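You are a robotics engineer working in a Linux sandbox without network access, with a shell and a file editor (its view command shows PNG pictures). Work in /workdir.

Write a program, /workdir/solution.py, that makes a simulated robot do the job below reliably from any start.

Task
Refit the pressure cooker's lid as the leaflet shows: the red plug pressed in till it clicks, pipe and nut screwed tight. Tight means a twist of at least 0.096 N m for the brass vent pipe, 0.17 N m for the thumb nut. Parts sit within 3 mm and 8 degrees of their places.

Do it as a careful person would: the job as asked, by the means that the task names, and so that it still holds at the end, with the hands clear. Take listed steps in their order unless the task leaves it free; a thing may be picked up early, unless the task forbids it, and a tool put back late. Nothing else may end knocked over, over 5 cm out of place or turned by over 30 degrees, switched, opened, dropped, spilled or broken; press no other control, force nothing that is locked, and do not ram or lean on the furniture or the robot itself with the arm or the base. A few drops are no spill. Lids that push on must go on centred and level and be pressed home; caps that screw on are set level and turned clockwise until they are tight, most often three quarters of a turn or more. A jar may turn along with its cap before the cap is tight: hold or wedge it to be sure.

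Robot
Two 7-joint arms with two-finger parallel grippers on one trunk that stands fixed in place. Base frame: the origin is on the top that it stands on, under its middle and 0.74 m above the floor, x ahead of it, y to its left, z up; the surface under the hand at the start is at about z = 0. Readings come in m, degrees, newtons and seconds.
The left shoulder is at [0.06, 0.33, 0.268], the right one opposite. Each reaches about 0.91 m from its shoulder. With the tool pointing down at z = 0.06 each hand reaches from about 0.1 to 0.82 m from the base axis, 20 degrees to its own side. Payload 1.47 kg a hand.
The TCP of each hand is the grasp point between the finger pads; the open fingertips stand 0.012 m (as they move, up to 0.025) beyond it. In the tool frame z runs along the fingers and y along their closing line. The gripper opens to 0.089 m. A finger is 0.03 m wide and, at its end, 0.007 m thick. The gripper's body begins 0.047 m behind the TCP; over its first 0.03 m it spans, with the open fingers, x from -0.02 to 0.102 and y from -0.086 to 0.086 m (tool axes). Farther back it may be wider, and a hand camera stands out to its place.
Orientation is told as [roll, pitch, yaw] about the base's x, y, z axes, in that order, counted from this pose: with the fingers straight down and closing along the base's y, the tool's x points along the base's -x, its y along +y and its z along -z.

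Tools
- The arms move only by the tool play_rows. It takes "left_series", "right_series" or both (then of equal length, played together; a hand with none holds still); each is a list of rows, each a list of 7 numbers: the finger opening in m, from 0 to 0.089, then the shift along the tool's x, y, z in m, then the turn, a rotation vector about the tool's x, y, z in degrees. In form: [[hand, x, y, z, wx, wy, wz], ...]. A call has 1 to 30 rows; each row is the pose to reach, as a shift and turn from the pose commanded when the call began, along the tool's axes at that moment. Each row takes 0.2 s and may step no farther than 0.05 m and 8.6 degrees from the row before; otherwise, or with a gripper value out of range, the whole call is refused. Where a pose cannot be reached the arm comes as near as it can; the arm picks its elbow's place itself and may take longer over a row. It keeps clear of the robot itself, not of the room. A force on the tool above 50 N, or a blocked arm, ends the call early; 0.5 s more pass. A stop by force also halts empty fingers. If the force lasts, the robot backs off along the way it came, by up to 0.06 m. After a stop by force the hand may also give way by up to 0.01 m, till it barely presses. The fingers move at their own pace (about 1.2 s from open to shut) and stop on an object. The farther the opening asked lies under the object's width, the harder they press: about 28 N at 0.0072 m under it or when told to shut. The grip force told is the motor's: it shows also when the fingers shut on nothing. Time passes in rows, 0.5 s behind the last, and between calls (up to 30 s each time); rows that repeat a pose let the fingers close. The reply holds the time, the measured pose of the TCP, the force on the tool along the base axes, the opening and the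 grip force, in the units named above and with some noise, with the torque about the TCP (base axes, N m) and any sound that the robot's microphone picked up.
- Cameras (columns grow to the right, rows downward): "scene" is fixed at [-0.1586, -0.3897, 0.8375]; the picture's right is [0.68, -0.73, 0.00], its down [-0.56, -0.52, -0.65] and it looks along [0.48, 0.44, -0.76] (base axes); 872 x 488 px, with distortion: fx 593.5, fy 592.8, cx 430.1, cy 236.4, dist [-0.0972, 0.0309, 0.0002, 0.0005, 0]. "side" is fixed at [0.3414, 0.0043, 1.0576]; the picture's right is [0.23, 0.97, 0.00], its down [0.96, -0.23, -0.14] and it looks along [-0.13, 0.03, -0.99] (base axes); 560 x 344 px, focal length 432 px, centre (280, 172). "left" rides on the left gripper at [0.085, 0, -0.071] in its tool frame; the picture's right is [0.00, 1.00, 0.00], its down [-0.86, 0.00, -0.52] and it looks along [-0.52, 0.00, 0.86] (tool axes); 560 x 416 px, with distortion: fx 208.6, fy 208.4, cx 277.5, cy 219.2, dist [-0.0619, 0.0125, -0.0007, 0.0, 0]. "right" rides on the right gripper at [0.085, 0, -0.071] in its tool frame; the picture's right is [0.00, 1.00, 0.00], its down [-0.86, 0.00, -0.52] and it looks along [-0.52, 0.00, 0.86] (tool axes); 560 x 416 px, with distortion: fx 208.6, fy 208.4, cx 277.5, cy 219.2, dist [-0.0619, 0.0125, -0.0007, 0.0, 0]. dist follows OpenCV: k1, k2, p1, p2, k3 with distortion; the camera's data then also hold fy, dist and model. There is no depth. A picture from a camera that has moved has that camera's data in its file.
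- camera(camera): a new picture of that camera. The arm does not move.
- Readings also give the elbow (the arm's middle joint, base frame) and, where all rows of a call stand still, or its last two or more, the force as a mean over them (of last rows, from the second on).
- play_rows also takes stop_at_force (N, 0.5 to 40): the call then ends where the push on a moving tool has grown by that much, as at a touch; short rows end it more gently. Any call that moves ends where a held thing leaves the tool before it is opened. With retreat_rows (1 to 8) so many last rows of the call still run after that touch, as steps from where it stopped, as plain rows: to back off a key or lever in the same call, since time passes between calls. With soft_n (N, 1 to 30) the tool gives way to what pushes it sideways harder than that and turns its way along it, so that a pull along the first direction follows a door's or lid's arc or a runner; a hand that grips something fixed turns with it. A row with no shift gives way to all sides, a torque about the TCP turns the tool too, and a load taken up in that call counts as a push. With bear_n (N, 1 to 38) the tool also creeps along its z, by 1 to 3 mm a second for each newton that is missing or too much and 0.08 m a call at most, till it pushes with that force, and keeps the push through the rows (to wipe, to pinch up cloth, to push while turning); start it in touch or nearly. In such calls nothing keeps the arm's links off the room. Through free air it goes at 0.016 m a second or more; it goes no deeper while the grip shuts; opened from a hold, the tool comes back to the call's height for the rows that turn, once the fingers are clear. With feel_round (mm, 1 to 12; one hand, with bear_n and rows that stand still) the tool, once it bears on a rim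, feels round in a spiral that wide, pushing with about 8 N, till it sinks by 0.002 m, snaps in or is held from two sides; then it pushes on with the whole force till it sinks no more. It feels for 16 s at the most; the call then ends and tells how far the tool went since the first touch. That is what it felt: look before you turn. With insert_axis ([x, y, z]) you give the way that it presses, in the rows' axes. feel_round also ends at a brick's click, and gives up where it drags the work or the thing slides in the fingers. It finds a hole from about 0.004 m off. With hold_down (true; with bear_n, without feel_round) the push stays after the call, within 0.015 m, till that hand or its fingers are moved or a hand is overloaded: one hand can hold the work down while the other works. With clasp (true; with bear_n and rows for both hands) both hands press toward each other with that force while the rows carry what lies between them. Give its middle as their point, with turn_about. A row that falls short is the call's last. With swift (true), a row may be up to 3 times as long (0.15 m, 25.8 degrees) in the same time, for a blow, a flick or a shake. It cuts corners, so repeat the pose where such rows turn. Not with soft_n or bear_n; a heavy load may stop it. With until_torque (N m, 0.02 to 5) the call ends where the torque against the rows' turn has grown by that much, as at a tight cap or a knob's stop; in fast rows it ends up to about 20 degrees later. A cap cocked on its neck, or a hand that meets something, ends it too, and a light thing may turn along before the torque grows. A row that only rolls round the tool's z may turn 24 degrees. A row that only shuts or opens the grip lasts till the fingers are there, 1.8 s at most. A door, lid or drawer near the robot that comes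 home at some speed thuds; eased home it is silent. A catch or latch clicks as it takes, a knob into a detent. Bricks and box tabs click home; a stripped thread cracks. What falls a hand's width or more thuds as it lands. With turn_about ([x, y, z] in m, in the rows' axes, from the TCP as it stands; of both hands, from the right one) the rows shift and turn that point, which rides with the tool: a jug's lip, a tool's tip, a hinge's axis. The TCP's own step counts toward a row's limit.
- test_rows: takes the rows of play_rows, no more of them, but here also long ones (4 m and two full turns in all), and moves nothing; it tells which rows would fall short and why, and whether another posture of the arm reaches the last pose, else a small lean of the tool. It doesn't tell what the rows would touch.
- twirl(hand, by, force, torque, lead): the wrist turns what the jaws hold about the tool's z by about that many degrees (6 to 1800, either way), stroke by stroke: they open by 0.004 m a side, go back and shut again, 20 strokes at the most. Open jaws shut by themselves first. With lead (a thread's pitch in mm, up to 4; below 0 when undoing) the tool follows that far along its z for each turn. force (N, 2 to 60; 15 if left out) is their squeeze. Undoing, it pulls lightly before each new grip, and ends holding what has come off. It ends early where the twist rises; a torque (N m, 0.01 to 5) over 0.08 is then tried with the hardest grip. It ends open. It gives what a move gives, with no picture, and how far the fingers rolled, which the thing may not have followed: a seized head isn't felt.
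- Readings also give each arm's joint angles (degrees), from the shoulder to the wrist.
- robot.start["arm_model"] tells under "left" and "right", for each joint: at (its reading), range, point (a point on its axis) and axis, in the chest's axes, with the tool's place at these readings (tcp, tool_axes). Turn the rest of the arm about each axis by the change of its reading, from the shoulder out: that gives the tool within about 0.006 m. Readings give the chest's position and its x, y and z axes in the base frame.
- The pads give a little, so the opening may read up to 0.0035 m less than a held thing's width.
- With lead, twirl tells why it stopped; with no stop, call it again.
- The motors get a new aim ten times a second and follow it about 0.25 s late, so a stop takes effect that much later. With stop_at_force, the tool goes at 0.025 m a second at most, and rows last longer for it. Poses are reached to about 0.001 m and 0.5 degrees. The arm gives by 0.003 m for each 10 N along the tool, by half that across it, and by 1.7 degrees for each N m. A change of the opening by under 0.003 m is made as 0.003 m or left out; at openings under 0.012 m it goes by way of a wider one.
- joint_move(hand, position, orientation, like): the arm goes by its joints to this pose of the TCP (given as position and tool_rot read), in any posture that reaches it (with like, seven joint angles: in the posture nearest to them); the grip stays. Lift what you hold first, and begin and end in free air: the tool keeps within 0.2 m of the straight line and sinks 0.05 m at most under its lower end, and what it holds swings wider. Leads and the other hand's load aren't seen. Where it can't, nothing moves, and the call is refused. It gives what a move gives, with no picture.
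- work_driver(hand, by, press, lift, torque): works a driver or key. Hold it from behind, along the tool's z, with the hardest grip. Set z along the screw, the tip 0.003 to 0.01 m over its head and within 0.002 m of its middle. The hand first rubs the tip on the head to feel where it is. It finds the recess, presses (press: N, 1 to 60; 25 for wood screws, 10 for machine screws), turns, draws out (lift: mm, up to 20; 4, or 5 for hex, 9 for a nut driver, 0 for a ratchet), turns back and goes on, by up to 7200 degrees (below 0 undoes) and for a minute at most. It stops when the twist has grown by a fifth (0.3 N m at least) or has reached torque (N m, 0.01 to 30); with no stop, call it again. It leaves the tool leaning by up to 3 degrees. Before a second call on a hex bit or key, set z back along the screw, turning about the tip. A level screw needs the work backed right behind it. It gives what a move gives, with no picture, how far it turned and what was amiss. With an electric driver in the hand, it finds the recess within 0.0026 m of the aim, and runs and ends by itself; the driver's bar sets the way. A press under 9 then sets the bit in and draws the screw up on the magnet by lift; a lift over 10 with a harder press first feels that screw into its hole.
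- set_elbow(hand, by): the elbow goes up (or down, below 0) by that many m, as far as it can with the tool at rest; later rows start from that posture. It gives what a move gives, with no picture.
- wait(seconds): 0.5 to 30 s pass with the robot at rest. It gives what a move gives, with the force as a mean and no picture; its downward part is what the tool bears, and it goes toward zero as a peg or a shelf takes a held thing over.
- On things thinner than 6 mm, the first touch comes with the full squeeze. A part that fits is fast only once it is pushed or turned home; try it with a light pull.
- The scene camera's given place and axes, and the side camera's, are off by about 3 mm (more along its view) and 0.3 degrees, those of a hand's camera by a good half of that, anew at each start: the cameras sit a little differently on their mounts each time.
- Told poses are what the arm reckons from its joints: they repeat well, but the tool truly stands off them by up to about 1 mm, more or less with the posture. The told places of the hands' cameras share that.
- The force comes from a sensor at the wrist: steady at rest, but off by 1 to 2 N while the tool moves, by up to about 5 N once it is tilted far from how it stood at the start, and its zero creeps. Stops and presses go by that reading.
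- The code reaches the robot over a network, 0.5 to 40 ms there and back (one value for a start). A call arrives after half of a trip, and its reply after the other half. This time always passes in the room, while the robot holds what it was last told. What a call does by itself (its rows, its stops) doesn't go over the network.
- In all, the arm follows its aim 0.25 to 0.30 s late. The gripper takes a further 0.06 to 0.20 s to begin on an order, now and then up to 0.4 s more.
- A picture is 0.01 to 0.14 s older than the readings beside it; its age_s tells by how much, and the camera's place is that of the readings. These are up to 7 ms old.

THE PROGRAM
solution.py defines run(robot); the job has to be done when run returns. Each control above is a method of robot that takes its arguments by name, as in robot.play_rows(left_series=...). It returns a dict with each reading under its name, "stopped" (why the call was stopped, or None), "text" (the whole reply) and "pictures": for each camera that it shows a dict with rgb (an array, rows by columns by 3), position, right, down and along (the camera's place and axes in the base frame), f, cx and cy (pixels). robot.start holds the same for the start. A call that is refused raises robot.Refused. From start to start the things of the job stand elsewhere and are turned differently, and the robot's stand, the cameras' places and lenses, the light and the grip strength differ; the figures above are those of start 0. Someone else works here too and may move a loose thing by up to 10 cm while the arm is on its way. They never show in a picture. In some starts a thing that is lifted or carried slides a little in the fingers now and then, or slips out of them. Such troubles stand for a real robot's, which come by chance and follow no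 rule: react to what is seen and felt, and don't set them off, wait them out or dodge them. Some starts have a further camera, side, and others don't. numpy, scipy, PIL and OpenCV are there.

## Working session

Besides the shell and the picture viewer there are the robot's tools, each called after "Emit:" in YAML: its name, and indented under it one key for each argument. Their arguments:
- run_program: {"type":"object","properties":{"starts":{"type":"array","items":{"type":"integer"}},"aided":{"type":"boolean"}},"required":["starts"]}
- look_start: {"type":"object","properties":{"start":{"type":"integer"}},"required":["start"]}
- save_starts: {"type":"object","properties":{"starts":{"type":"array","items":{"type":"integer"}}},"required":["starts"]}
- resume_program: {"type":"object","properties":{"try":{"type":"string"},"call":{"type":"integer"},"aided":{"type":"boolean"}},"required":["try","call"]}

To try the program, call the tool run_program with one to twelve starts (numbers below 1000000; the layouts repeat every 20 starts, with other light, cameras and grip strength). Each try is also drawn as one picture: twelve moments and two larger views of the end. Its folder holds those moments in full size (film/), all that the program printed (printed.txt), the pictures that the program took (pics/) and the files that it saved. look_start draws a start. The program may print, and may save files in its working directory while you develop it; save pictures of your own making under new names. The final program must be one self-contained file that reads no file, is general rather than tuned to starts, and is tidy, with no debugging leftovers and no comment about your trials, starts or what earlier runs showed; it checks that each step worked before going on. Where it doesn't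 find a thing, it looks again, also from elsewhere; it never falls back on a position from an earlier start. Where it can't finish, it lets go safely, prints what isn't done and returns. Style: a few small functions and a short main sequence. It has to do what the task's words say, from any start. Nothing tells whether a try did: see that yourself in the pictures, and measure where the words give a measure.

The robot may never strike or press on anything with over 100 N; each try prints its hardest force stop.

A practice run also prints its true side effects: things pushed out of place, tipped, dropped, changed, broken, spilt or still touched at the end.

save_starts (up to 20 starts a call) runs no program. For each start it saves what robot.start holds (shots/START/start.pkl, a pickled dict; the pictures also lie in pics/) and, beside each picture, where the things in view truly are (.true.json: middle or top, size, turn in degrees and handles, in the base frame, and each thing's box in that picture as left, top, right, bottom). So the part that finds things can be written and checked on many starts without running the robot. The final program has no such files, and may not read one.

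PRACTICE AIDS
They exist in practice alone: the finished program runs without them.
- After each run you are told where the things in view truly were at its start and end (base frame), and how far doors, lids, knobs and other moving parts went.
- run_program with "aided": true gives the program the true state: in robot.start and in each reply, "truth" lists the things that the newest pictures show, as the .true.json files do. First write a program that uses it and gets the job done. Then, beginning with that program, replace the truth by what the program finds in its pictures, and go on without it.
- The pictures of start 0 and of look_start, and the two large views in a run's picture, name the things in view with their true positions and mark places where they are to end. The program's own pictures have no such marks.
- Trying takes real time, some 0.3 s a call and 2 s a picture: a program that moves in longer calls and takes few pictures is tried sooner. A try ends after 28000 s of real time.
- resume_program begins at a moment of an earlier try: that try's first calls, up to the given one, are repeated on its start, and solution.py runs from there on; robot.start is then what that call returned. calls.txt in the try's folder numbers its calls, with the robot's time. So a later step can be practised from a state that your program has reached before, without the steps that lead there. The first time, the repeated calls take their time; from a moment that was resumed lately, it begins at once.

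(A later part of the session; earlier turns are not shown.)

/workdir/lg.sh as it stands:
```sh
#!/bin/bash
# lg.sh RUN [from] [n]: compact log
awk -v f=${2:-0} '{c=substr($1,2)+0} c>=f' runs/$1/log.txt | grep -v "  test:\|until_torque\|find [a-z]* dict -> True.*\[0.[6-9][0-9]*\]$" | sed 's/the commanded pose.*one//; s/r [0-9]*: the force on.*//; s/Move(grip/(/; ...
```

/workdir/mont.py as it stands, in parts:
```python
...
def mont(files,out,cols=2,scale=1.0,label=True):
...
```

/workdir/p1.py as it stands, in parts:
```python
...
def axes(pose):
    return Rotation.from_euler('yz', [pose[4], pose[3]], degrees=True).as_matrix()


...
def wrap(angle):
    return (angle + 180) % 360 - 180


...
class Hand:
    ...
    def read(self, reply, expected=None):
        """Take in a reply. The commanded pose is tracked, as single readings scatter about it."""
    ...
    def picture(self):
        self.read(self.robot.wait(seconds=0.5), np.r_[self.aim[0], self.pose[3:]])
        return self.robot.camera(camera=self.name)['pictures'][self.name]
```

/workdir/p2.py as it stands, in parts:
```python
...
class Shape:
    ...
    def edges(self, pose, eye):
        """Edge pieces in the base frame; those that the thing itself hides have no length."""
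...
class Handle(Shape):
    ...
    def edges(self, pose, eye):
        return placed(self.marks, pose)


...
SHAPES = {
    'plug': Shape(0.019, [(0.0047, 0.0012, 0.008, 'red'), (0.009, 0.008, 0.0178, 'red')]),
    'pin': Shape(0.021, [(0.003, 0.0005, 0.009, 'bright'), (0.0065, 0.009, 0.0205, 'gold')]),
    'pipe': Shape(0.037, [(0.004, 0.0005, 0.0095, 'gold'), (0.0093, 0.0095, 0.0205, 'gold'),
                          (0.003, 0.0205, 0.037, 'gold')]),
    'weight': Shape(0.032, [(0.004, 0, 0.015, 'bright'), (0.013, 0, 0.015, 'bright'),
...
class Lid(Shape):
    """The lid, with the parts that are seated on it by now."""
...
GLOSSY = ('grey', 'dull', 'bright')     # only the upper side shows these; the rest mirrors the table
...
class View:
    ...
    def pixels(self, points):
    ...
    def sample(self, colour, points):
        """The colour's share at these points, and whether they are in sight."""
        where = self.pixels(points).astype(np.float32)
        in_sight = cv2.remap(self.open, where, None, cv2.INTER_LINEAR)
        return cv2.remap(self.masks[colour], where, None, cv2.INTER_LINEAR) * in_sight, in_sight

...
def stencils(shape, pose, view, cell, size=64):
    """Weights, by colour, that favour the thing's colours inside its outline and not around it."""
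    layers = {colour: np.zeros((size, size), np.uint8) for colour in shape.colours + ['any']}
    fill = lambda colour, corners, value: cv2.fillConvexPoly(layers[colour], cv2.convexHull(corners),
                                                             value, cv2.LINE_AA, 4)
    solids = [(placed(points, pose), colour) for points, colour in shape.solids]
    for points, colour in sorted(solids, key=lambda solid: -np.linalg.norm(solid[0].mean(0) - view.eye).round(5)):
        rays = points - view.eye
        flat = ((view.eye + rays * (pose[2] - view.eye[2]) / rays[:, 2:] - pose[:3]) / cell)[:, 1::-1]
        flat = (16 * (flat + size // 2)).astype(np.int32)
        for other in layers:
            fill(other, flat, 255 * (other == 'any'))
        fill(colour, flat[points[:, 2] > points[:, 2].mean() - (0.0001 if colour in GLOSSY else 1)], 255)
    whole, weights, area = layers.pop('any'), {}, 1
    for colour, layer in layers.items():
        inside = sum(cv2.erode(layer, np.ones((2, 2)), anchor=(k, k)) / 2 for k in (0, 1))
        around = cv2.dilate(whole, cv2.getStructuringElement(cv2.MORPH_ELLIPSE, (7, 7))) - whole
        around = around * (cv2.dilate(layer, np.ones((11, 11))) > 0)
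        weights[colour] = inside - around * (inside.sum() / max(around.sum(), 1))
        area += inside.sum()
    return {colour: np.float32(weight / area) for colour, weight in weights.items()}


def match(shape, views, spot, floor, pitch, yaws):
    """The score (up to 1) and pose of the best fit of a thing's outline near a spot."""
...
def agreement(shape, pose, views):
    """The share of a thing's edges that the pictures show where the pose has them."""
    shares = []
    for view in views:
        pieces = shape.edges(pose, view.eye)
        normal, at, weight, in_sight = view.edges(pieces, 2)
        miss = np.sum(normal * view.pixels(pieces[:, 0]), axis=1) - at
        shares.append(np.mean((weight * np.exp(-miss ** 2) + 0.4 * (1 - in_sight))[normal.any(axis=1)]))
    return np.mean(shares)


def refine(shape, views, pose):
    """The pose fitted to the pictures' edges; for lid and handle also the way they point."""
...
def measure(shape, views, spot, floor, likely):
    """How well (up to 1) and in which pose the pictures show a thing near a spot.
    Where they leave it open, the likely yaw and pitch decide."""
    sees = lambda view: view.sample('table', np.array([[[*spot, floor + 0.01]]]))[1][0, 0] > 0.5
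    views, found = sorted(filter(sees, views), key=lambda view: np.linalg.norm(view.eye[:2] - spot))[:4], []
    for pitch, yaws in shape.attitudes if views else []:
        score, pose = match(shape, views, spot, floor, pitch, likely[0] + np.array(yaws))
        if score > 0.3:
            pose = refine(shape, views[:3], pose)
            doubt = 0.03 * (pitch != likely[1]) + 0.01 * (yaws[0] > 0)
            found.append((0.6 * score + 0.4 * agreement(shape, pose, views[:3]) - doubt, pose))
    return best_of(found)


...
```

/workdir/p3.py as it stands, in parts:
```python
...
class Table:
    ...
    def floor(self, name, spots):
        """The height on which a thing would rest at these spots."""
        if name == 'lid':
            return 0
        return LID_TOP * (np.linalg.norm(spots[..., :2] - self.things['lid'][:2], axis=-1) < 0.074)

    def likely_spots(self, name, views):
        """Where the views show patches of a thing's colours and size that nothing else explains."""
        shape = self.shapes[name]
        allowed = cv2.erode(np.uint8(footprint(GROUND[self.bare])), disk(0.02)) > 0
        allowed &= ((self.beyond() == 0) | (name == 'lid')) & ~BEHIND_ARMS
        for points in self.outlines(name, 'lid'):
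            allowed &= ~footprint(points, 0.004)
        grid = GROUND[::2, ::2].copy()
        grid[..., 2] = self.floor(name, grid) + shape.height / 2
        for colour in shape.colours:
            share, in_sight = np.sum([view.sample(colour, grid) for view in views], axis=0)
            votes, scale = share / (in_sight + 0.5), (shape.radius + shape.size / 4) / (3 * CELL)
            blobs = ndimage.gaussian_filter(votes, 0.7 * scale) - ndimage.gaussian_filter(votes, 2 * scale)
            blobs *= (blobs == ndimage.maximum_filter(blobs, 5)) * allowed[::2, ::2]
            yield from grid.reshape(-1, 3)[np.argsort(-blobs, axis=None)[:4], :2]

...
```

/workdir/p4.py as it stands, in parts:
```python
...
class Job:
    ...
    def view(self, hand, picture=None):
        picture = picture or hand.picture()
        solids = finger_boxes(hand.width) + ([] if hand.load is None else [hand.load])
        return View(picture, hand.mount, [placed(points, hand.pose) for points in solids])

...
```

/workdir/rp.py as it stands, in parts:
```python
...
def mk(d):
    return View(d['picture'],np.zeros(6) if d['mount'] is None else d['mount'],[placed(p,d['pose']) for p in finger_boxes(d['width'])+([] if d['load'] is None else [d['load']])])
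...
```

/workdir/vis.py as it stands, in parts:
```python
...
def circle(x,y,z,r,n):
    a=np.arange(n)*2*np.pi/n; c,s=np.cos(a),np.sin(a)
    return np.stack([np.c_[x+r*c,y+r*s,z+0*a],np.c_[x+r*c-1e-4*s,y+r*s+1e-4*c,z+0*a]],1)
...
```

View /workdir/v/a.png

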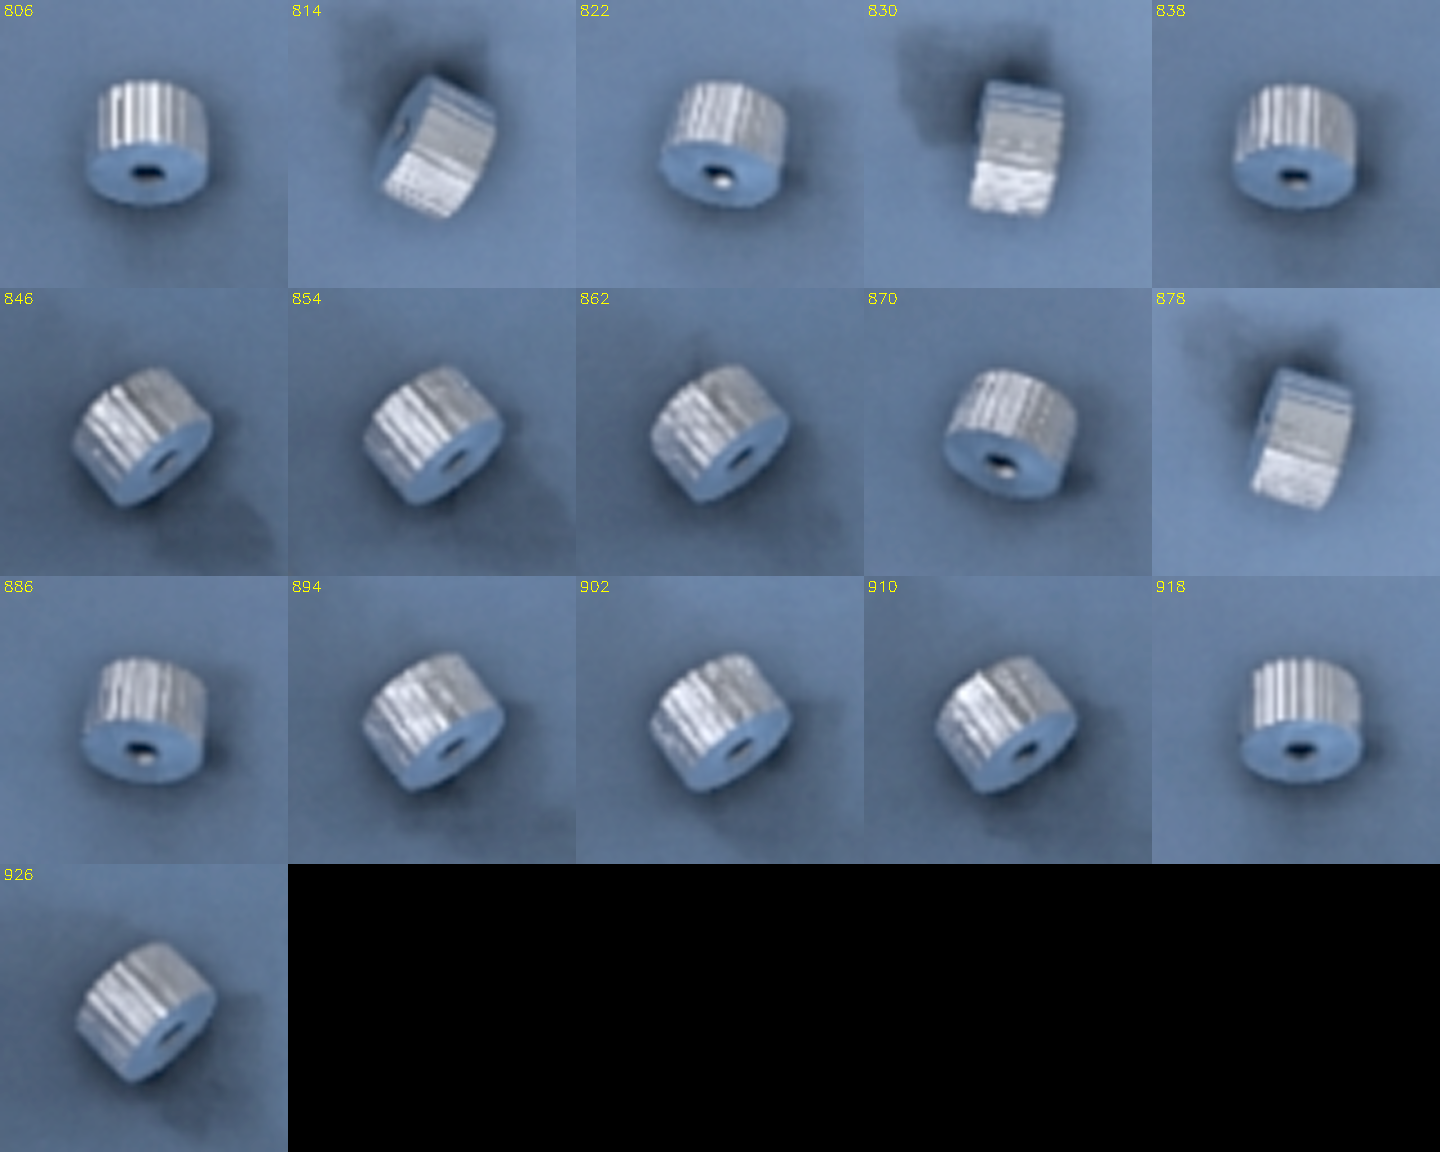

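```bash
cd /workdir && mkdir -p bak2 && cp p?.py dbg.py bak2/ && python3 - <<'E'
s=open('p2.py').read()
s=s.replace("""        fill(colour, flat[points[:, 2] > points[:, 2].mean() - (0.0001 if colour in GLOSSY else 1)], 255)
""","""        fill(colour, flat[points[:, 2] > points[:, 2].mean() - (0.0001 if colour in GLOSSY else 1)], 255)
        if colour in GLOSSY and pose[4] == 90:
            outward = (points - view.eye) @ axes(pose)[:, 2] * np.repeat([-1, 1], len(points) // 2)
            if np.any(outward < 0):
                fill(colour, flat[outward < 0], 0)
""")
s=s.replace("""    sees = lambda view: view.sample('table', np.array([[[*spot, floor + 0.01]]]))[1][0, 0] > 0.5
    views, found = sorted(filter(sees, views), key=lambda view: np.linalg.norm(view.eye[:2] - spot))[:4], []
""","""    away = lambda view: np.linalg.norm(view.eye[:2] - spot) / view.eye[2]
    sees = lambda view: away(view) < 2 and view.sample('table', np.array([[[*spot, floor + 0.01]]]))[1][0, 0] > 0.5
    views, found = sorted(filter(sees, views), key=away)[:4], []
""")
s=s.replace("doubt = 0.03 * (pitch != likely[1]) + 0.01 * (yaws[0] > 0)","doubt = 0.03 * (pitch != likely[1]) + 0.01 * (yaws[0] > 0 or pitch > 90)")
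open('p2.py','w').write(s)
s=open('p3.py').read()
s=s.replace("""        grid[..., 2] = self.floor(name, grid) + shape.height / 2
        for colour in shape.colours:
""","""        levels = [shape.height / 2] + [1.7 * shape.radius] * (name in ('nut', 'weight'))
        for colour, level in product(shape.colours, levels):
            grid[..., 2] = self.floor(name, grid) + level
""")
open('p3.py','w').write(s)
E
cat > t35.py <<'E'
"""t35 RUN name from to: measure a thing in each single view near its true place"""
from rp import *
run,name,a,b=sys.argv[1],sys.argv[2],int(sys.argv[3]),int(sys.argv[4])
D=views(run)
for d in D:
    if a<=d['call']<=b and name in (d['truth'] or {}):
        t=d['truth'][name]; v=mk(d); sh=SHAPES[name]; spot=np.array(t['centre'][:2]); out=[]
        if np.linalg.norm(v.eye[:2]-spot)>.2: continue
        for pitch,yaws in sh.attitudes:
            sc,p=match(sh,[v],spot,0,pitch,np.array(yaws))
            p=refine(sh,[v],p); ag=agreement(sh,p,[v]); out.append('%d: %.2f (%.2f %.2f) %.1f %.1f y%.0f'%(pitch,.6*sc+.4*ag,sc,ag,*((p[:2]-spot)*1e3),p[3]))
        print(d['call'],t['tilt'],' | '.join(out))
E
python3 t35.py 028_start7 nut 500 960
```

```text
509 0 0: 0.90 (0.90 0.90) -0.8 -1.5 y0 | 90: 0.72 (0.88 0.49) 1.8 0.5 y35 | 90: 0.72 (0.88 0.48) 1.8 0.4 y215 | 180: 0.90 (0.90 0.90) -0.8 -1.6 y0
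522 90 0: 0.66 (0.73 0.55) 3.3 -3.9 y0 | 90: 0.85 (0.84 0.87) 1.6 1.0 y-71 | 90: 0.85 (0.84 0.87) 0.2 0.5 y109 | 180: 0.66 (0.73 0.55) 3.2 -3.9 y0
525 90 0: 0.68 (0.71 0.63) 4.7 -3.8 y0 | 90: 0.83 (0.85 0.81) -0.5 -0.2 y-68 | 90: 0.83 (0.85 0.80) -0.5 -0.2 y112 | 180: 0.67 (0.71 0.62) 4.7 -3.7 y0
528 90 0: 0.62 (0.63 0.60) 0.5 7.6 y0 | 90: 0.68 (0.76 0.56) -1.8 1.7 y-65 | 90: 0.68 (0.76 0.55) -1.7 1.5 y116 | 180: 0.61 (0.63 0.59) 0.5 7.7 y0
531 90 0: 0.59 (0.63 0.51) 4.4 2.5 y0 | 90: 0.71 (0.73 0.68) -1.9 2.1 y-48 | 90: 0.71 (0.73 0.67) -1.9 2.1 y133 | 180: 0.58 (0.63 0.51) 4.3 2.5 y0
555 90 0: 0.16 (0.00 0.40) -14.8 -14.8 y0 | 90: 0.16 (0.00 0.40) -14.8 -14.8 y-90 | 90: 0.16 (0.00 0.40) -14.8 -14.8 y90 | 180: 0.16 (0.00 0.40) -14.8 -14.8 y0
565 90 0: 0.73 (0.75 0.70) 0.6 -0.8 y0 | 90: 0.77 (0.87 0.63) 0.6 -0.7 y-68 | 90: 0.77 (0.87 0.63) 0.7 -0.7 y113 | 180: 0.72 (0.75 0.67) 0.4 -0.8 y0
568 90 0: 0.67 (0.71 0.62) 2.4 -3.0 y0 | 90: 0.79 (0.81 0.76) -0.3 -0.9 y-73 | 90: 0.79 (0.81 0.76) -0.4 -0.9 y107 | 180: 0.67 (0.71 0.62) 2.3 -3.0 y0
571 90 0: 0.66 (0.68 0.62) -1.1 0.5 y0 | 90: 0.73 (0.84 0.58) 1.4 -1.7 y-55 | 90: 0.73 (0.84 0.57) 1.8 -1.9 y128 | 180: 0.65 (0.68 0.61) -1.1 0.6 y0
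574 90 0: 0.59 (0.69 0.45) 4.4 -4.2 y0 | 90: 0.87 (0.82 0.94) -0.1 -0.1 y-71 | 90: 0.87 (0.82 0.94) -0.1 -0.1 y110 | 180: 0.60 (0.69 0.47) 4.2 -3.9 y0
583 90 0: 0.30 (0.17 0.48) -3.4 -0.3 y0 | 90: 0.33 (0.25 0.45) -4.7 -4.5 y47 | 90: 0.34 (0.25 0.47) -5.0 -4.1 y226 | 180: 0.29 (0.17 0.48) -3.4 -0.3 y0
586 90 0: 0.65 (0.70 0.59) 0.5 3.2 y0 | 90: 0.83 (0.88 0.75) -0.9 0.0 y-71 | 90: 0.82 (0.88 0.75) -1.0 -0.0 y109 | 180: 0.65 (0.70 0.59) 0.4 3.2 y0
621 90 0: 0.71 (0.73 0.67) 0.0 3.9 y0 | 90: 0.86 (0.83 0.91) 0.1 0.3 y-70 | 90: 0.86 (0.83 0.91) 0.2 0.3 y110 | 180: 0.71 (0.73 0.67) 0.0 3.8 y0
624 90 0: 0.68 (0.71 0.62) 3.0 0.4 y0 | 90: 0.85 (0.85 0.85) -0.1 -0.7 y-71 | 90: 0.84 (0.85 0.84) -0.0 -0.7 y109 | 180: 0.67 (0.71 0.61) 3.0 0.3 y0
627 90 0: 0.62 (0.69 0.51) 1.1 6.5 y0 | 90: 0.75 (0.84 0.61) -1.3 1.7 y-67 | 90: 0.74 (0.84 0.59) -1.4 1.9 y112 | 180: 0.61 (0.69 0.50) 1.1 7.0 y0
630 90 0: 0.60 (0.63 0.57) 3.4 3.1 y0 | 90: 0.72 (0.74 0.68) -2.1 2.8 y-48 | 90: 0.72 (0.74 0.68) -2.0 3.1 y132 | 180: 0.61 (0.63 0.57) 3.2 2.9 y0
633 90 0: 0.63 (0.70 0.51) -0.5 -1.1 y0 | 90: 0.88 (0.85 0.94) 0.1 0.1 y-71 | 90: 0.88 (0.85 0.94) 0.1 0.2 y109 | 180: 0.62 (0.70 0.49) 0.3 -2.8 y0
636 90 0: 0.62 (0.68 0.53) 2.8 -4.5 y0 | 90: 0.73 (0.85 0.57) 1.4 -1.3 y-54 | 90: 0.74 (0.85 0.57) 1.5 -1.4 y126 | 180: 0.62 (0.68 0.53) 2.8 -4.5 y0
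639 90 0: 0.67 (0.71 0.62) 2.5 -3.0 y0 | 90: 0.79 (0.82 0.74) -0.0 -0.8 y-72 | 90: 0.78 (0.82 0.74) -0.0 -0.9 y109 | 180: 0.67 (0.71 0.62) 2.6 -3.0 y0
642 90 0: 0.69 (0.73 0.62) 1.0 -0.3 y0 | 90: 0.77 (0.86 0.63) 0.2 -0.4 y-71 | 90: 0.77 (0.86 0.64) 0.1 -0.4 y109 | 180: 0.67 (0.73 0.58) 0.8 -0.3 y0
652 90 0: 0.16 (0.00 0.40) -14.8 -14.8 y0 | 90: 0.16 (0.00 0.40) -14.8 -14.8 y-90 | 90: 0.16 (0.00 0.40) -14.8 -14.8 y90 | 180: 0.16 (0.00 0.40) -14.8 -14.8 y0
677 90 0: 0.63 (0.69 0.53) -0.7 4.1 y0 | 90: 0.86 (0.89 0.81) -0.8 0.0 y-70 | 90: 0.86 (0.89 0.82) -0.8 0.0 y110 | 180: 0.63 (0.69 0.53) -0.7 4.1 y0
680 90 0: 0.34 (0.23 0.49) -2.3 0.9 y0 | 90: 0.35 (0.33 0.38) -10.6 -0.1 y33 | 90: 0.35 (0.33 0.38) -9.7 -1.5 y211 | 180: 0.34 (0.23 0.50) -2.3 1.0 y0
689 90 0: 0.63 (0.67 0.57) 1.6 8.7 y0 | 90: 0.73 (0.78 0.66) -1.0 2.9 y-50 | 90: 0.74 (0.78 0.67) -1.1 2.9 y130 | 180: 0.63 (0.67 0.56) 1.7 8.7 y0
692 90 0: 0.63 (0.63 0.62) -3.0 6.3 y0 | 90: 0.73 (0.76 0.69) -0.6 0.0 y-69 | 90: 0.73 (0.76 0.69) -0.6 0.0 y111 | 180: 0.62 (0.63 0.62) -3.1 5.9 y0
695 90 0: 0.65 (0.70 0.57) 5.1 -3.7 y0 | 90: 0.84 (0.84 0.83) -0.3 -0.6 y-71 | 90: 0.84 (0.84 0.83) -0.3 -0.6 y109 | 180: 0.64 (0.70 0.56) 5.2 -3.6 y0
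698 90 0: 0.69 (0.71 0.67) 0.3 4.5 y0 | 90: 0.84 (0.80 0.90) 0.2 0.6 y-70 | 90: 0.84 (0.80 0.90) 0.2 0.6 y110 | 180: 0.69 (0.71 0.66) 0.2 4.6 y0
723 90 0: 0.16 (0.00 0.40) -14.8 -14.8 y0 | 90: 0.16 (0.00 0.40) -14.8 -14.8 y-90 | 90: 0.16 (0.00 0.40) -14.8 -14.8 y90 | 180: 0.16 (0.00 0.40) -14.8 -14.8 y0
733 90 0: 0.70 (0.73 0.65) -0.5 -0.7 y0 | 90: 0.72 (0.86 0.51) 0.6 -4.2 y-92 | 90: 0.72 (0.86 0.49) 1.7 -4.6 y85 | 180: 0.71 (0.73 0.66) -0.7 -0.7 y0
736 90 0: 0.66 (0.73 0.57) 5.0 -5.5 y0 | 90: 0.79 (0.82 0.75) -0.5 -0.9 y-74 | 90: 0.79 (0.82 0.75) -0.5 -0.9 y106 | 180: 0.66 (0.73 0.57) 5.2 -5.4 y0
739 90 0: 0.66 (0.68 0.63) -1.1 0.4 y0 | 90: 0.74 (0.84 0.59) 1.2 -1.8 y-56 | 90: 0.75 (0.84 0.63) 1.2 -1.9 y125 | 180: 0.66 (0.68 0.63) -1.1 0.4 y0
742 90 0: 0.64 (0.71 0.52) 2.4 -1.0 y0 | 90: 0.89 (0.86 0.93) 0.2 0.2 y-71 | 90: 0.89 (0.86 0.93) 0.2 0.2 y109 | 180: 0.65 (0.71 0.55) 2.2 1.6 y0
751 90 0: 0.30 (0.20 0.45) -1.9 1.1 y0 | 90: 0.37 (0.30 0.46) -4.8 -4.2 y53 | 90: 0.37 (0.30 0.46) -4.8 -4.1 y233 | 180: 0.30 (0.20 0.45) -1.9 1.1 y0
754 90 0: 0.64 (0.68 0.56) -1.0 4.9 y0 | 90: 0.87 (0.88 0.84) -0.5 0.3 y-70 | 90: 0.87 (0.88 0.84) -0.6 0.3 y110 | 180: 0.62 (0.68 0.53) -0.9 5.1 y0
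789 90 0: 0.70 (0.75 0.63) 3.2 -4.2 y0 | 90: 0.86 (0.87 0.84) 1.9 1.0 y-69 | 90: 0.86 (0.87 0.85) 2.2 1.2 y110 | 180: 0.70 (0.75 0.62) 3.1 -4.2 y0
792 90 0: 0.67 (0.73 0.58) 2.8 -5.0 y0 | 90: 0.85 (0.86 0.82) -0.1 -0.8 y-72 | 90: 0.85 (0.86 0.82) -0.1 -0.8 y108 | 180: 0.67 (0.73 0.57) 2.7 -4.9 y0
795 90 0: 0.62 (0.63 0.60) -0.4 1.4 y0 | 90: 0.70 (0.77 0.59) -1.6 1.2 y-63 | 90: 0.70 (0.77 0.58) -1.7 1.5 y118 | 180: 0.63 (0.63 0.62) -0.7 1.3 y0
798 90 0: 0.59 (0.66 0.48) 1.5 -0.4 y0 | 90: 0.73 (0.80 0.64) -1.0 1.9 y-57 | 90: 0.73 (0.80 0.63) -0.9 2.0 y122 | 180: 0.59 (0.66 0.49) 1.6 -0.4 y0
806 90 0: 0.60 (0.65 0.53) -1.7 3.6 y0 | 90: 0.79 (0.81 0.75) -0.7 0.0 y-70 | 90: 0.79 (0.81 0.76) -0.7 0.1 y110 | 180: 0.60 (0.65 0.53) -1.7 3.6 y0
814 90 0: 0.60 (0.72 0.44) -1.4 -3.3 y0 | 90: 0.83 (0.88 0.76) -0.4 -0.1 y-69 | 90: 0.84 (0.88 0.78) -0.4 -0.0 y111 | 180: 0.61 (0.72 0.44) -0.9 -3.1 y0
822 90 0: 0.60 (0.64 0.53) -2.0 3.1 y0 | 90: 0.79 (0.82 0.75) -0.4 0.1 y-69 | 90: 0.79 (0.82 0.75) -0.5 0.0 y111 | 180: 0.60 (0.64 0.53) -2.0 3.1 y0
830 90 0: 0.61 (0.73 0.42) -1.9 -2.3 y0 | 90: 0.85 (0.87 0.83) -0.4 -0.5 y-67 | 90: 0.85 (0.87 0.82) -0.5 -0.5 y113 | 180: 0.60 (0.73 0.41) -1.8 -2.4 y0
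838 90 0: 0.64 (0.65 0.61) -1.9 3.4 y0 | 90: 0.84 (0.86 0.80) -0.7 0.0 y-69 | 90: 0.84 (0.86 0.80) -0.7 0.0 y111 | 180: 0.63 (0.65 0.59) -1.9 3.4 y0
846 90 0: 0.66 (0.69 0.61) 0.7 1.8 y0 | 90: 0.88 (0.86 0.91) -0.6 0.6 y-70 | 90: 0.88 (0.86 0.91) -0.6 0.6 y110 | 180: 0.65 (0.69 0.59) 0.7 1.9 y0
854 90 0: 0.62 (0.70 0.51) -1.7 5.4 y0 | 90: 0.88 (0.87 0.89) -0.7 0.6 y-70 | 90: 0.88 (0.87 0.90) -0.7 0.6 y110 | 180: 0.62 (0.70 0.52) -1.7 5.5 y0
862 90 0: 0.63 (0.70 0.53) -1.0 5.5 y0 | 90: 0.87 (0.87 0.88) -0.4 0.9 y-70 | 90: 0.88 (0.87 0.89) -0.4 0.9 y110 | 180: 0.63 (0.70 0.53) -0.9 5.5 y0
870 90 0: 0.62 (0.67 0.54) -2.6 2.5 y0 | 90: 0.82 (0.85 0.78) -0.7 0.2 y-69 | 90: 0.82 (0.85 0.78) -0.7 0.2 y111 | 180: 0.63 (0.67 0.56) -2.5 2.4 y0
878 90 0: 0.62 (0.72 0.48) -0.5 -3.1 y0 | 90: 0.80 (0.87 0.69) -0.3 -1.0 y-63 | 90: 0.80 (0.87 0.69) -0.2 -1.0 y116 | 180: 0.63 (0.72 0.48) -0.3 -3.2 y0
886 90 0: 0.63 (0.65 0.59) -2.0 3.4 y0 | 90: 0.78 (0.82 0.73) -0.7 0.2 y-69 | 90: 0.79 (0.82 0.74) -0.7 0.1 y111 | 180: 0.63 (0.65 0.60) -2.1 3.4 y0
894 90 0: 0.64 (0.69 0.57) 1.5 2.8 y0 | 90: 0.87 (0.86 0.90) -0.6 0.7 y-71 | 90: 0.87 (0.86 0.90) -0.6 0.7 y110 | 180: 0.64 (0.69 0.57) 1.5 2.9 y0
902 90 0: 0.66 (0.69 0.60) 0.2 1.5 y0 | 90: 0.87 (0.87 0.87) -0.6 0.7 y-71 | 90: 0.87 (0.87 0.86) -0.6 0.7 y109 | 180: 0.59 (0.69 0.45) -0.4 2.8 y0
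910 90 0: 0.66 (0.70 0.60) 1.1 2.1 y0 | 90: 0.88 (0.87 0.88) -0.7 0.5 y-71 | 90: 0.88 (0.87 0.88) -0.7 0.5 y110 | 180: 0.65 (0.70 0.59) 0.3 1.2 y0
918 90 0: 0.67 (0.68 0.66) -1.6 3.0 y0 | 90: 0.81 (0.86 0.75) -0.3 -0.1 y-69 | 90: 0.81 (0.86 0.75) -0.3 -0.0 y111 | 180: 0.67 (0.68 0.66) -1.6 3.1 y0
926 90 0: 0.64 (0.71 0.54) -1.4 0.5 y0 | 90: 0.89 (0.88 0.90) -0.4 0.7 y-69 | 90: 0.89 (0.88 0.90) -0.4 0.7 y111 | 180: 0.64 (0.71 0.55) -1.4 0.5 y0
934 90 0: 0.67 (0.69 0.64) -1.7 3.4 y0 | 90: 0.84 (0.87 0.78) -0.4 0.2 y-70 | 90: 0.83 (0.87 0.78) -0.5 0.2 y110 | 180: 0.67 (0.69 0.64) -1.7 3.4 y0
942 90 0: 0.65 (0.70 0.57) 0.5 2.1 y0 | 90: 0.89 (0.88 0.91) -0.6 0.7 y-70 | 90: 0.89 (0.88 0.92) -0.6 0.7 y110 | 180: 0.65 (0.70 0.57) 0.5 2.2 y0
950 90 0: 0.65 (0.67 0.62) -1.9 2.8 y0 | 90: 0.79 (0.84 0.73) -0.4 -0.1 y-69 | 90: 0.79 (0.84 0.73) -0.4 -0.1 y111 | 180: 0.66 (0.67 0.63) -1.9 3.0 y0
958 90 0: 0.61 (0.68 0.51) -1.2 4.3 y0 | 90: 0.86 (0.84 0.90) -0.4 0.6 y-70 | 90: 0.86 (0.84 0.90) -0.4 0.6 y110 | 180: 0.61 (0.68 0.51) -1.2 4.3 y0
```

```bash
cd /workdir && ./lg.sh 028_start11 470 40; python3 - <<'E'
from rp import *
D=views('028_start11'); o=[]
for d in D:
    if 485<=d['call']<=530:
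        v=mk(d); im=v.picture['rgb'][:,:,::-1].copy(); im=np.uint8(255*(im/255.)**.7)
        lid=Lid(d['seated']); 
        if 'lid' in d['things']:
            for u in v.pixels(lid.edges(d['things']['lid'],v.eye)[:,0]): cv2.circle(im,(int(u[0]),int(u[1])),0,(0,255,0),-1)
        im[v.open==0]=im[v.open==0]//2+np.uint8([0,0,60])
        cv2.putText(im,str(d['call']),(5,20),0,.7,(0,255,255),2); o.append(im)
mont(o[:6],'v/a.png',3)
E
```

```text
c472 t635 plan handle False -> (L ([209.6 -137.7 28.0 7.0 0] w28/42 goal[334.2 -83.4 38.0 636.0 0] 0)) 
c478 t645 find handle list -> True [158.6 -144.9 8.0 186.8 0] <handle 161 -145 f0 y-173 t0> [0.81]
c487 t656 pick L handle -> ([207.7 -139.1 28.3 6.9 -0] w28/42 goal[334.2 -83.4 38.0 636.0 0] 0) w 0.0281
c500 t674 find lid list -> True [322.0 29.7 13.2 996.5 0] <lid 324 30 f0 y-84 t0> [0.57, 0.3, 0.37, 0.27, 0.35]
c500 t674 sight_lid L View -> False [322.0 29.7 13.2 996.5 0] <lid 324 30 f0 y-84 t0> agree 0.35
c512 t697 find lid list -> True [321.9 29.6 13.2 1356.4 0] <lid 324 30 f0 y-84 t0> [0.56, 0.3, 0.37, 0.27, 0.34]
c512 t697 sight_lid L View -> False [321.9 29.6 13.2 1356.4 0] <lid 324 30 f0 y-84 t0> agree 0.35
c524 t723 find lid list -> True [322.1 29.8 13.2 1355.9 0] <lid 324 30 f0 y-84 t0> [0.58, 0.3, 0.37, 0.0, 0.34]
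c524 t723 sight_lid L View -> False [322.1 29.8 13.2 1355.9 0] <lid 324 30 f0 y-84 t0> agree 0.34
c524 t723 SETBACK the lid cannot be measured (None, None)
c531 t738 put_down 
c534 t738 plan handle False -> (L ([391.2 220.8 28.0 259.9 0] w28/42 goal[333.8 -83.1 38.0 1355.9 0] 0)) 
c540 t742 find handle list -> True [399.4 267.3 8.0 439.8 0] <handle 400 269 f0 y80 t0> [0.83]
c548 t752 pick L handle -> ([390.5 218.5 28.2 260.0 0] w28/42 goal[333.8 -83.1 38.0 1355.9 0] 0) w 0.0281
c562 t772 find lid list -> True [321.9 29.6 13.2 1356.4 0] <lid 324 30 f0 y-84 t0> [0.58, 0.3, 0.38, 0.28, 0.34]
c562 t772 sight_lid L View -> False [321.9 29.6 13.2 1356.4 0] <lid 324 30 f0 y-84 t0> agree 0.35
c574 t799 find lid list -> False None <lid 324 30 f0 y-84 t0> [0.5, 0.31, 0.37, 0.0, 0.34]
c574 t799 SETBACK the lid is not where it was (None, None)
```

View /workdir/v/a.png

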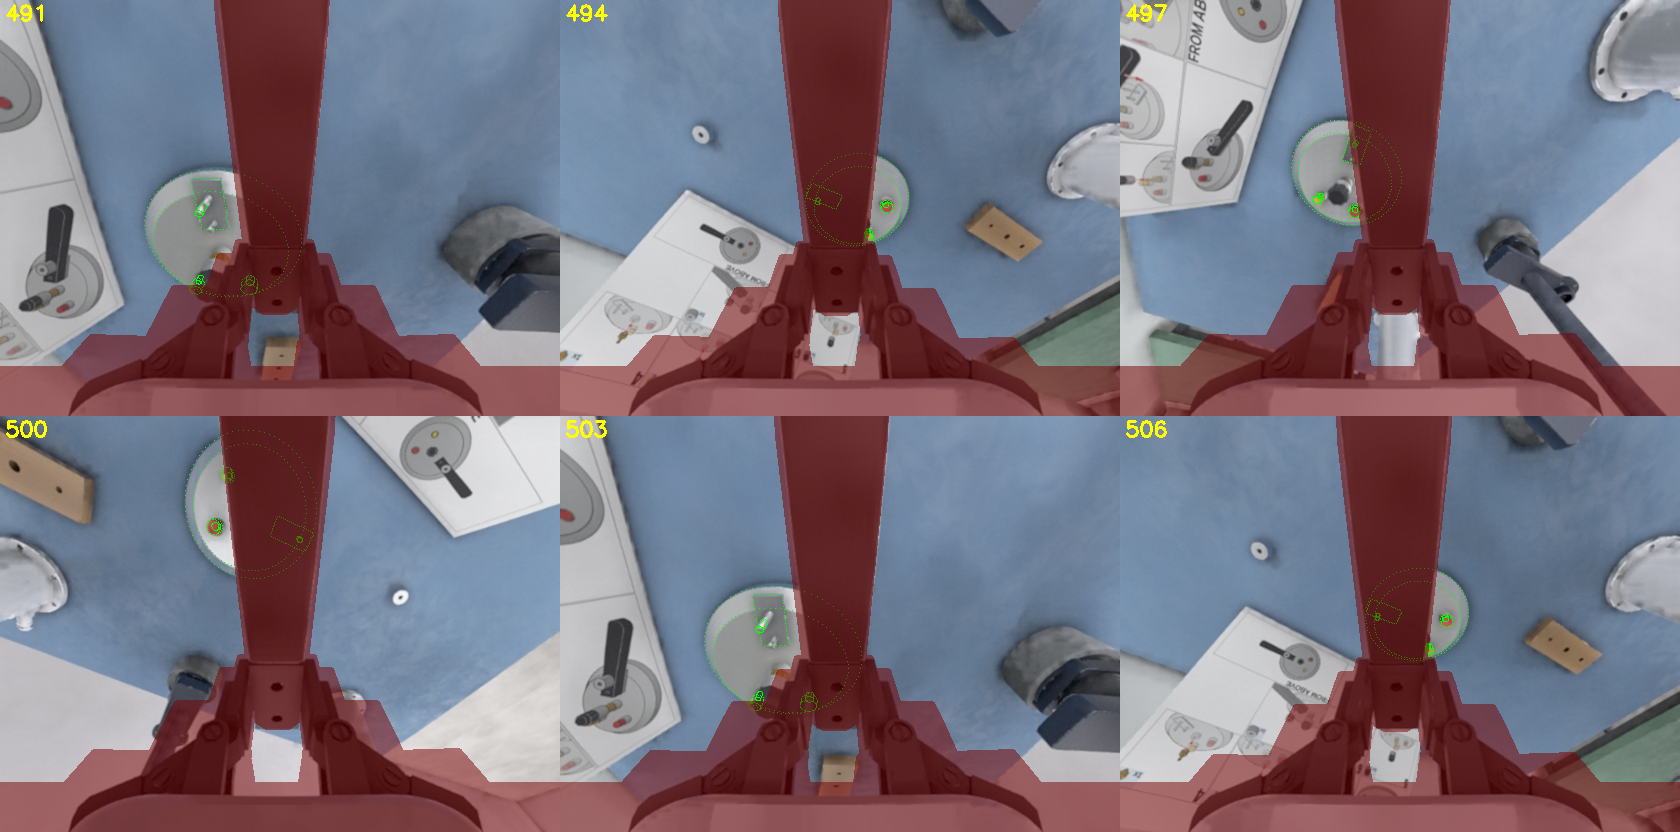

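```bash
cd /workdir && cat > t36.py <<'E'
"""aim views: lid agreement and error for all runs"""
from rp import *
import glob
for f in sorted(glob.glob('runs/02[3458]_*/views.pkl')):
    run=f.split('/')[1]
    for d in views(run):
        if d['load'] is not None and d['pose'][2]<.2 and 'lid' in d['things'] and d['held'] and (len(sys.argv)<2 or d['held'][0]==sys.argv[1]) and 'lid' in (d['truth'] or {}):
            v=mk(d); lid=Lid(d['seated']); p0=d['things']['lid']; p=refine(lid,[v],p0); t=d['truth']['lid']
            P=lid.edges(p,v.eye); n,at,w,ins=v.edges(P,2); miss=np.sum(n*v.pixels(P[:,0]),1)-at; ok=n.any(1); good=(w*np.exp(-miss**2))[ok]
            print(run,d['call'],d['held'][0],d['hand'],'rel yaw %.0f'%wrap(d['pose'][3]-p[3]),'ag0 %.2f ag %.2f'%(agreement(lid,p0,[v]),agreement(lid,p,[v])),'sight %.2f good/sight %.2f'%(ins[ok].mean(),good.sum()/ins[ok].sum()),'err',((p[:2]-t['centre'][:2])*1e3).round(1),'%.1f'%wrap(p[3]-t['yaw']))
E
python3 t36.py handle; python3 t36.py nut
```

```text
023_start0 370 handle right rel yaw 180 ag0 0.57 ag 0.57 sight 0.51 good/sight 0.74 err [-1.   1.4] 0.4
024_start10 354 handle right rel yaw -180 ag0 0.54 ag 0.56 sight 0.45 good/sight 0.75 err [-1.6  0.1] -0.5
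025_start1 334 handle right rel yaw 180 ag0 0.47 ag 0.55 sight 0.43 good/sight 0.74 err [-0.6  0.5] 0.1
025_start2 391 handle right rel yaw 1 ag0 0.45 ag 0.77 sight 0.96 good/sight 0.79 err [ 0.9 -0.4] -0.5
025_start2 416 handle right rel yaw 0 ag0 0.71 ag 0.76 sight 0.96 good/sight 0.77 err [ 1.1 -0.5] -0.6
025_start2 443 handle right rel yaw -0 ag0 0.70 ag 0.73 sight 0.95 good/sight 0.75 err [ 0.8 -0.4] -0.5
025_start2 471 handle right rel yaw -0 ag0 0.74 ag 0.74 sight 0.95 good/sight 0.76 err [ 0.9 -0.3] -0.3
025_start6 322 handle right rel yaw -0 ag0 0.30 ag 0.78 sight 0.97 good/sight 0.80 err [ 0.7 -1.1] 0.3
025_start8 337 handle right rel yaw -179 ag0 0.48 ag 0.52 sight 0.50 good/sight 0.64 err [-0.2  1.4] -0.7
025_start9 405 handle right rel yaw -0 ag0 0.41 ag 0.61 sight 0.95 good/sight 0.62 err [ 1.7 -0.3] -0.1
028_start11 491 handle left rel yaw 179 ag0 0.48 ag 0.49 sight 0.50 good/sight 0.57 err [-1.8 -0.3] 0.5
028_start11 503 handle left rel yaw -179 ag0 0.49 ag 0.49 sight 0.50 good/sight 0.58 err [-1.7 -0.1] 0.2
028_start11 515 handle left rel yaw -180 ag0 0.50 ag 0.50 sight 0.50 good/sight 0.60 err [-2.1 -0.4] 0.2
028_start11 553 handle left rel yaw 180 ag0 0.48 ag 0.49 sight 0.50 good/sight 0.58 err [-2.  -0.4] 0.6
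028_start11 565 handle left rel yaw 180 ag0 0.48 ag 0.48 sight 0.50 good/sight 0.56 err [-2.2 -0.4] 0.8
028_start3 547 handle right rel yaw 0 ag0 0.36 ag 0.78 sight 0.96 good/sight 0.80 err [-0.4 -1.5] 0.0
028_start7 495 handle right rel yaw 1 ag0 0.65 ag 0.77 sight 0.96 good/sight 0.78 err [ 0.2 -1.3] -0.0
023_start0 394 nut right rel yaw -140 ag0 0.61 ag 0.69 sight 0.78 good/sight 0.77 err [-1.4  0.9] 0.7
023_start0 404 nut right rel yaw -139 ag0 0.43 ag 0.67 sight 0.79 good/sight 0.75 err [-1.2  0.6] 0.7
024_start10 379 nut right rel yaw -128 ag0 0.57 ag 0.69 sight 0.79 good/sight 0.77 err [-1.3  0.2] -0.2
025_start1 360 nut right rel yaw 34 ag0 0.75 ag 0.79 sight 0.92 good/sight 0.82 err [-0.8  0.5] -0.5
025_start2 605 nut right rel yaw 3 ag0 0.64 ag 0.73 sight 0.84 good/sight 0.79 err [ 0.8 -1.1] -0.0
025_start2 612 nut right rel yaw 3 ag0 0.67 ag 0.74 sight 0.83 good/sight 0.81 err [ 0.5 -0.3] 0.7
025_start2 646 nut right rel yaw 3 ag0 0.66 ag 0.71 sight 0.83 good/sight 0.77 err [ 0.3 -0.5] 0.4
025_start2 653 nut right rel yaw 3 ag0 0.69 ag 0.73 sight 0.83 good/sight 0.80 err [ 1.2 -0.8] 0.2
025_start6 349 nut right rel yaw 168 ag0 0.53 ag 0.59 sight 0.63 good/sight 0.71 err [-0.1 -1.4] -0.7
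025_start8 362 nut right rel yaw -126 ag0 0.54 ag 0.67 sight 0.82 good/sight 0.73 err [-0.  1.] -0.2
025_start9 429 nut right rel yaw 66 ag0 0.55 ag 0.70 sight 1.00 good/sight 0.70 err [-0.1 -1.5] -0.6
028_start3 621 nut right rel yaw -178 ag0 0.59 ag 0.63 sight 0.63 good/sight 0.77 err [-0.1 -1.9] 0.4
```

```bash
cd /workdir && python3 - <<'E'
s=open('p2.py').read()
s=s.replace("""        shares.append(np.mean((weight * np.exp(-miss ** 2) + 0.4 * (1 - in_sight))[normal.any(axis=1)]))
""","""        shares.append(np.average(weight * np.exp(-miss ** 2) + 0.4 * (1 - in_sight),
                                 weights=normal.any(axis=1) * (0.3 + in_sight)))
""")
open('p2.py','w').write(s)
E
cat > t37.py <<'E'
from rp import *
rng=np.random.default_rng(0); R=[];W=[]
for f in sorted(glob.glob('runs/02[458]_*/views.pkl')):
    run=f.split('/')[1]
    for d in views(run):
        if d['load'] is not None and d['pose'][2]<.2 and 'lid' in d['things'] and d['held'] and 'lid' in (d['truth'] or {}) and (d['held'][0] in('handle','nut') or rng.random()<.3):
            v=mk(d); lid=Lid(d['seated']); p0=d['things']['lid']; p=refine(lid,[v],p0); R.append(agreement(lid,p,[v]))
            a=rng.uniform(0,6.3); r=rng.uniform(.004,.05); q=refine(lid,[v],p0+[r*np.cos(a),r*np.sin(a),0,20,0])
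            if np.linalg.norm(q[:2]-p[:2])>.002 or abs(wrap(q[3]-p[3]))>3: W.append(agreement(lid,q,[v]))
print(np.sort(R).round(2)); print(np.sort(W).round(2))
E
python3 t37.py; grep -h "plan \|SETBACK\|put_down\|fit " runs/028_start13/log.txt | sed 's/Move(grip/(/' | cut -c1-150 | head -60
```

```text
[0.53 0.54 0.55 0.55 0.56 0.59 0.62 0.66 0.67 0.67 0.7  0.7  0.71 0.72 0.72 0.73 0.73 0.74 0.75 0.75 0.75 0.75 0.76 0.77 0.77 0.77 0.77 0.77 0.77 0.78 0.78 0.78 0.78 0.78 0.79 0.79 0.79 0.81 0.84
 0.87]
[0.24 0.25 0.25 0.25 0.26 0.27 0.27 0.27 0.27 0.28 0.28 0.29 0.29 0.29 0.3  0.3  0.3  0.31 0.31 0.31 0.32 0.32 0.32 0.33 0.33 0.33 0.34 0.34 0.34 0.34 0.35 0.37 0.4  0.42]
c67 t132 plan plug False -> (R ([112.4 127.2 34.5 270.0 0] w18/32 goal[186.3 -90.1 38.5 -27.8 0] 0)) 
c99 t177 fit plug -> None 
c104 t184 plan pin False -> (L ([263.8 58.3 36.5 120.0 0] w13/27 goal[244.3 -73.5 37.5 -5.5 0] 0)) 
c117 t202 SETBACK the pin is not in the fingers (0.0073, 0.0)
c151 t265 plan pin False -> (L ([324.4 60.7 28.0 94.1 0] w21/35 goal[280.0 30.0 6.5 126.2 90] 0)) 
c171 t291 put_down -> None 
c179 t300 plan pin False -> (L ([282.2 27.0 28.0 126.2 0] w13/27 goal[250.0 90.0 6.5 38.3 90] 0)) 
c200 t328 put_down -> None 
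c202 t328 plan pin False -> (L ([266.2 102.8 27.7 38.3 59] w13/27 goal[250.0 60.0 10.5 215.1 0] 0)) 
c226 t361 put_down -> None 
c228 t361 plan pin False -> (L ([250.0 60.0 36.5 125.1 0] w13/27 goal[244.6 -73.0 37.5 204.6 0] 0)) 
c241 t377 SETBACK the left hand did not get through: stopped in row 2 (left hand): the held thing left the tool; the commanded pose is now the measure
c276 t440 plan pin False -> (L ([218.7 57.1 28.0 90.4 0] w21/35 goal[280.0 30.0 6.5 126.2 90] 0)) 
c297 t469 put_down -> None 
c305 t476 plan pin False -> (L ([282.2 27.0 28.0 126.2 0] w13/27 goal[250.0 90.0 6.5 38.3 90] 0)) 
c328 t506 put_down -> None 
c330 t506 plan pin False -> (L ([266.2 102.8 27.7 38.3 59] w13/27 goal[250.0 60.0 10.5 215.1 0] 0)) 
c352 t536 put_down -> None 
c354 t536 plan pin False -> (L ([250.0 60.0 36.5 125.1 0] w13/27 goal[244.5 -72.7 37.5 204.6 0] 0)) 
c387 t576 fit pin -> None 
c389 t576 plan pipe False -> (L ([280.4 168.8 28.0 160.1 0] w19/33 goal[250.0 60.0 9.3 35.1 90] 0)) 
c408 t599 put_down -> None 
c410 t599 plan pipe False -> (L ([271.3 75.0 29.6 35.1 50] w6/26 goal[250.0 60.0 18.5 215.1 0] 0)) 
c431 t631 put_down -> None 
c433 t631 plan pipe False -> (L ([250.0 60.0 36.5 125.1 0] w19/33 goal[224.6 -115.8 51.5 290.3 0] 180)) 
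c520 t769 fit pipe -> None 
c522 t769 plan weight False -> (L ([309.8 276.2 40.0 165.0 0] w29/43 goal[224.8 -116.7 66.0 -54.8 0] 0)) 
c536 t788 SETBACK the left hand did not get through: stopped in row 9 (left hand): the held thing left the tool; the commanded pose is now the measure
c569 t850 plan weight False -> (L ([275.6 113.5 28.6 80.0 55] w29/43 goal[250.0 90.0 18.0 38.3 105] 0)) 
c577 t858 plan weight False -> (L ([275.9 115.3 28.6 80.0 55] w29/43 goal[250.0 90.0 18.0 38.3 105] 0)) 
c585 t863 plan weight False -> (L ([274.1 114.5 28.6 80.0 55] w29/43 goal[250.0 90.0 18.0 38.3 105] 0)) 
c593 t868 plan weight False -> (L ([275.6 115.1 28.6 80.0 55] w29/43 goal[250.0 90.0 18.0 38.3 105] 0)) 
c601 t873 plan weight False -> (L ([275.0 114.9 28.6 80.0 55] w29/43 goal[250.0 90.0 18.0 38.3 105] 0)) 
c609 t878 plan weight False -> (L ([275.0 115.0 28.6 80.0 55] w29/43 goal[250.0 90.0 18.0 38.3 105] 0)) 
c617 t882 plan weight False -> (L ([274.7 114.8 28.6 80.0 55] w29/43 goal[250.0 90.0 18.0 38.3 105] 0)) 
c625 t887 plan weight False -> (L ([275.4 115.1 28.6 80.0 55] w29/43 goal[280.0 90.0 18.0 42.5 105] 0)) 
c633 t892 plan weight False -> (L ([275.1 115.1 28.6 80.0 55] w29/43 goal[280.0 90.0 18.0 42.5 105] 0)) 
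c641 t897 plan weight False -> (L ([275.4 115.1 28.6 80.0 55] w29/43 goal[280.0 90.0 18.0 42.5 105] 0)) 
c647 t902 SETBACK no good grip on the weight (None, None)
c650 t903 plan weight False -> (L ([275.8 115.3 28.6 80.0 55] w29/43 goal[280.0 90.0 18.0 42.5 105] 0)) 
c658 t908 plan weight False -> (L ([276.6 114.1 28.6 80.0 55] w29/43 goal[280.0 90.0 18.0 42.5 105] 0)) 
c666 t913 plan weight False -> (L ([276.5 113.5 28.6 80.0 55] w29/43 goal[280.0 90.0 18.0 42.5 105] 0)) 
c674 t918 plan weight False -> (L ([276.2 114.6 28.6 80.0 55] w29/43 goal[280.0 90.0 18.0 42.5 105] 0)) 
c682 t922 plan weight False -> (L ([275.8 115.1 28.6 80.0 55] w29/43 goal[280.0 90.0 18.0 42.5 105] 0)) 
c690 t928 plan weight False -> (L ([276.5 114.1 28.6 80.0 55] w29/43 goal[280.0 90.0 18.0 42.5 105] 0)) 
c698 t932 plan weight False -> (L ([275.8 115.1 28.6 80.0 55] w29/43 goal[280.0 90.0 18.0 42.5 105] 0)) 
c706 t937 plan weight False -> (L ([276.6 113.2 28.6 80.0 55] w29/43 goal[280.0 90.0 18.0 42.5 105] 0)) 
c714 t942 plan weight False -> (L ([275.3 115.3 28.6 80.0 55] w29/43 goal[280.0 90.0 18.0 42.5 105] 0)) 
c722 t946 plan weight False -> (L ([274.9 115.2 28.6 80.0 55] w29/43 goal[280.0 90.0 18.0 42.5 105] 0)) 
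c728 t951 SETBACK no good grip on the weight (None, None)
c731 t952 plan weight False -> (L ([275.0 115.0 28.6 80.0 55] w29/43 goal[280.0 90.0 18.0 42.5 105] 0)) 
c739 t957 plan weight False -> (L ([275.5 115.0 28.6 80.0 55] w29/43 goal[280.0 90.0 18.0 42.5 105] 0)) 
c747 t962 plan weight False -> (L ([275.0 114.9 28.6 80.0 55] w29/43 goal[280.0 90.0 18.0 42.5 105] 0)) 
c755 t966 plan weight False -> (L ([274.8 114.5 28.6 80.0 55] w29/43 goal[280.0 90.0 18.0 42.5 105] 0)) 
c763 t971 plan weight False -> (L ([274.4 114.1 28.6 80.0 55] w29/43 goal[280.0 90.0 18.0 42.5 105] 0)) 
c771 t976 plan weight False -> (L ([275.1 115.1 28.6 80.0 55] w29/43 goal[280.0 90.0 18.0 42.5 105] 0)) 
c779 t980 plan weight False -> (L ([274.8 114.5 28.6 80.0 55] w29/43 goal[280.0 90.0 18.0 42.5 105] 0)) 
c787 t985 plan weight False -> (L ([274.6 114.7 28.6 80.0 55] w29/43 goal[280.0 90.0 18.0 42.5 105] 0)) 
c795 t990 plan weight False -> (L ([275.3 115.0 28.6 80.0 55] w29/43 goal[280.0 90.0 18.0 42.5 105] 0)) 
c803 t995 plan weight False -> (L ([274.6 114.6 28.6 80.0 55] w29/43 goal[280.0 90.0 18.0 42.5 105] 0)) 
```

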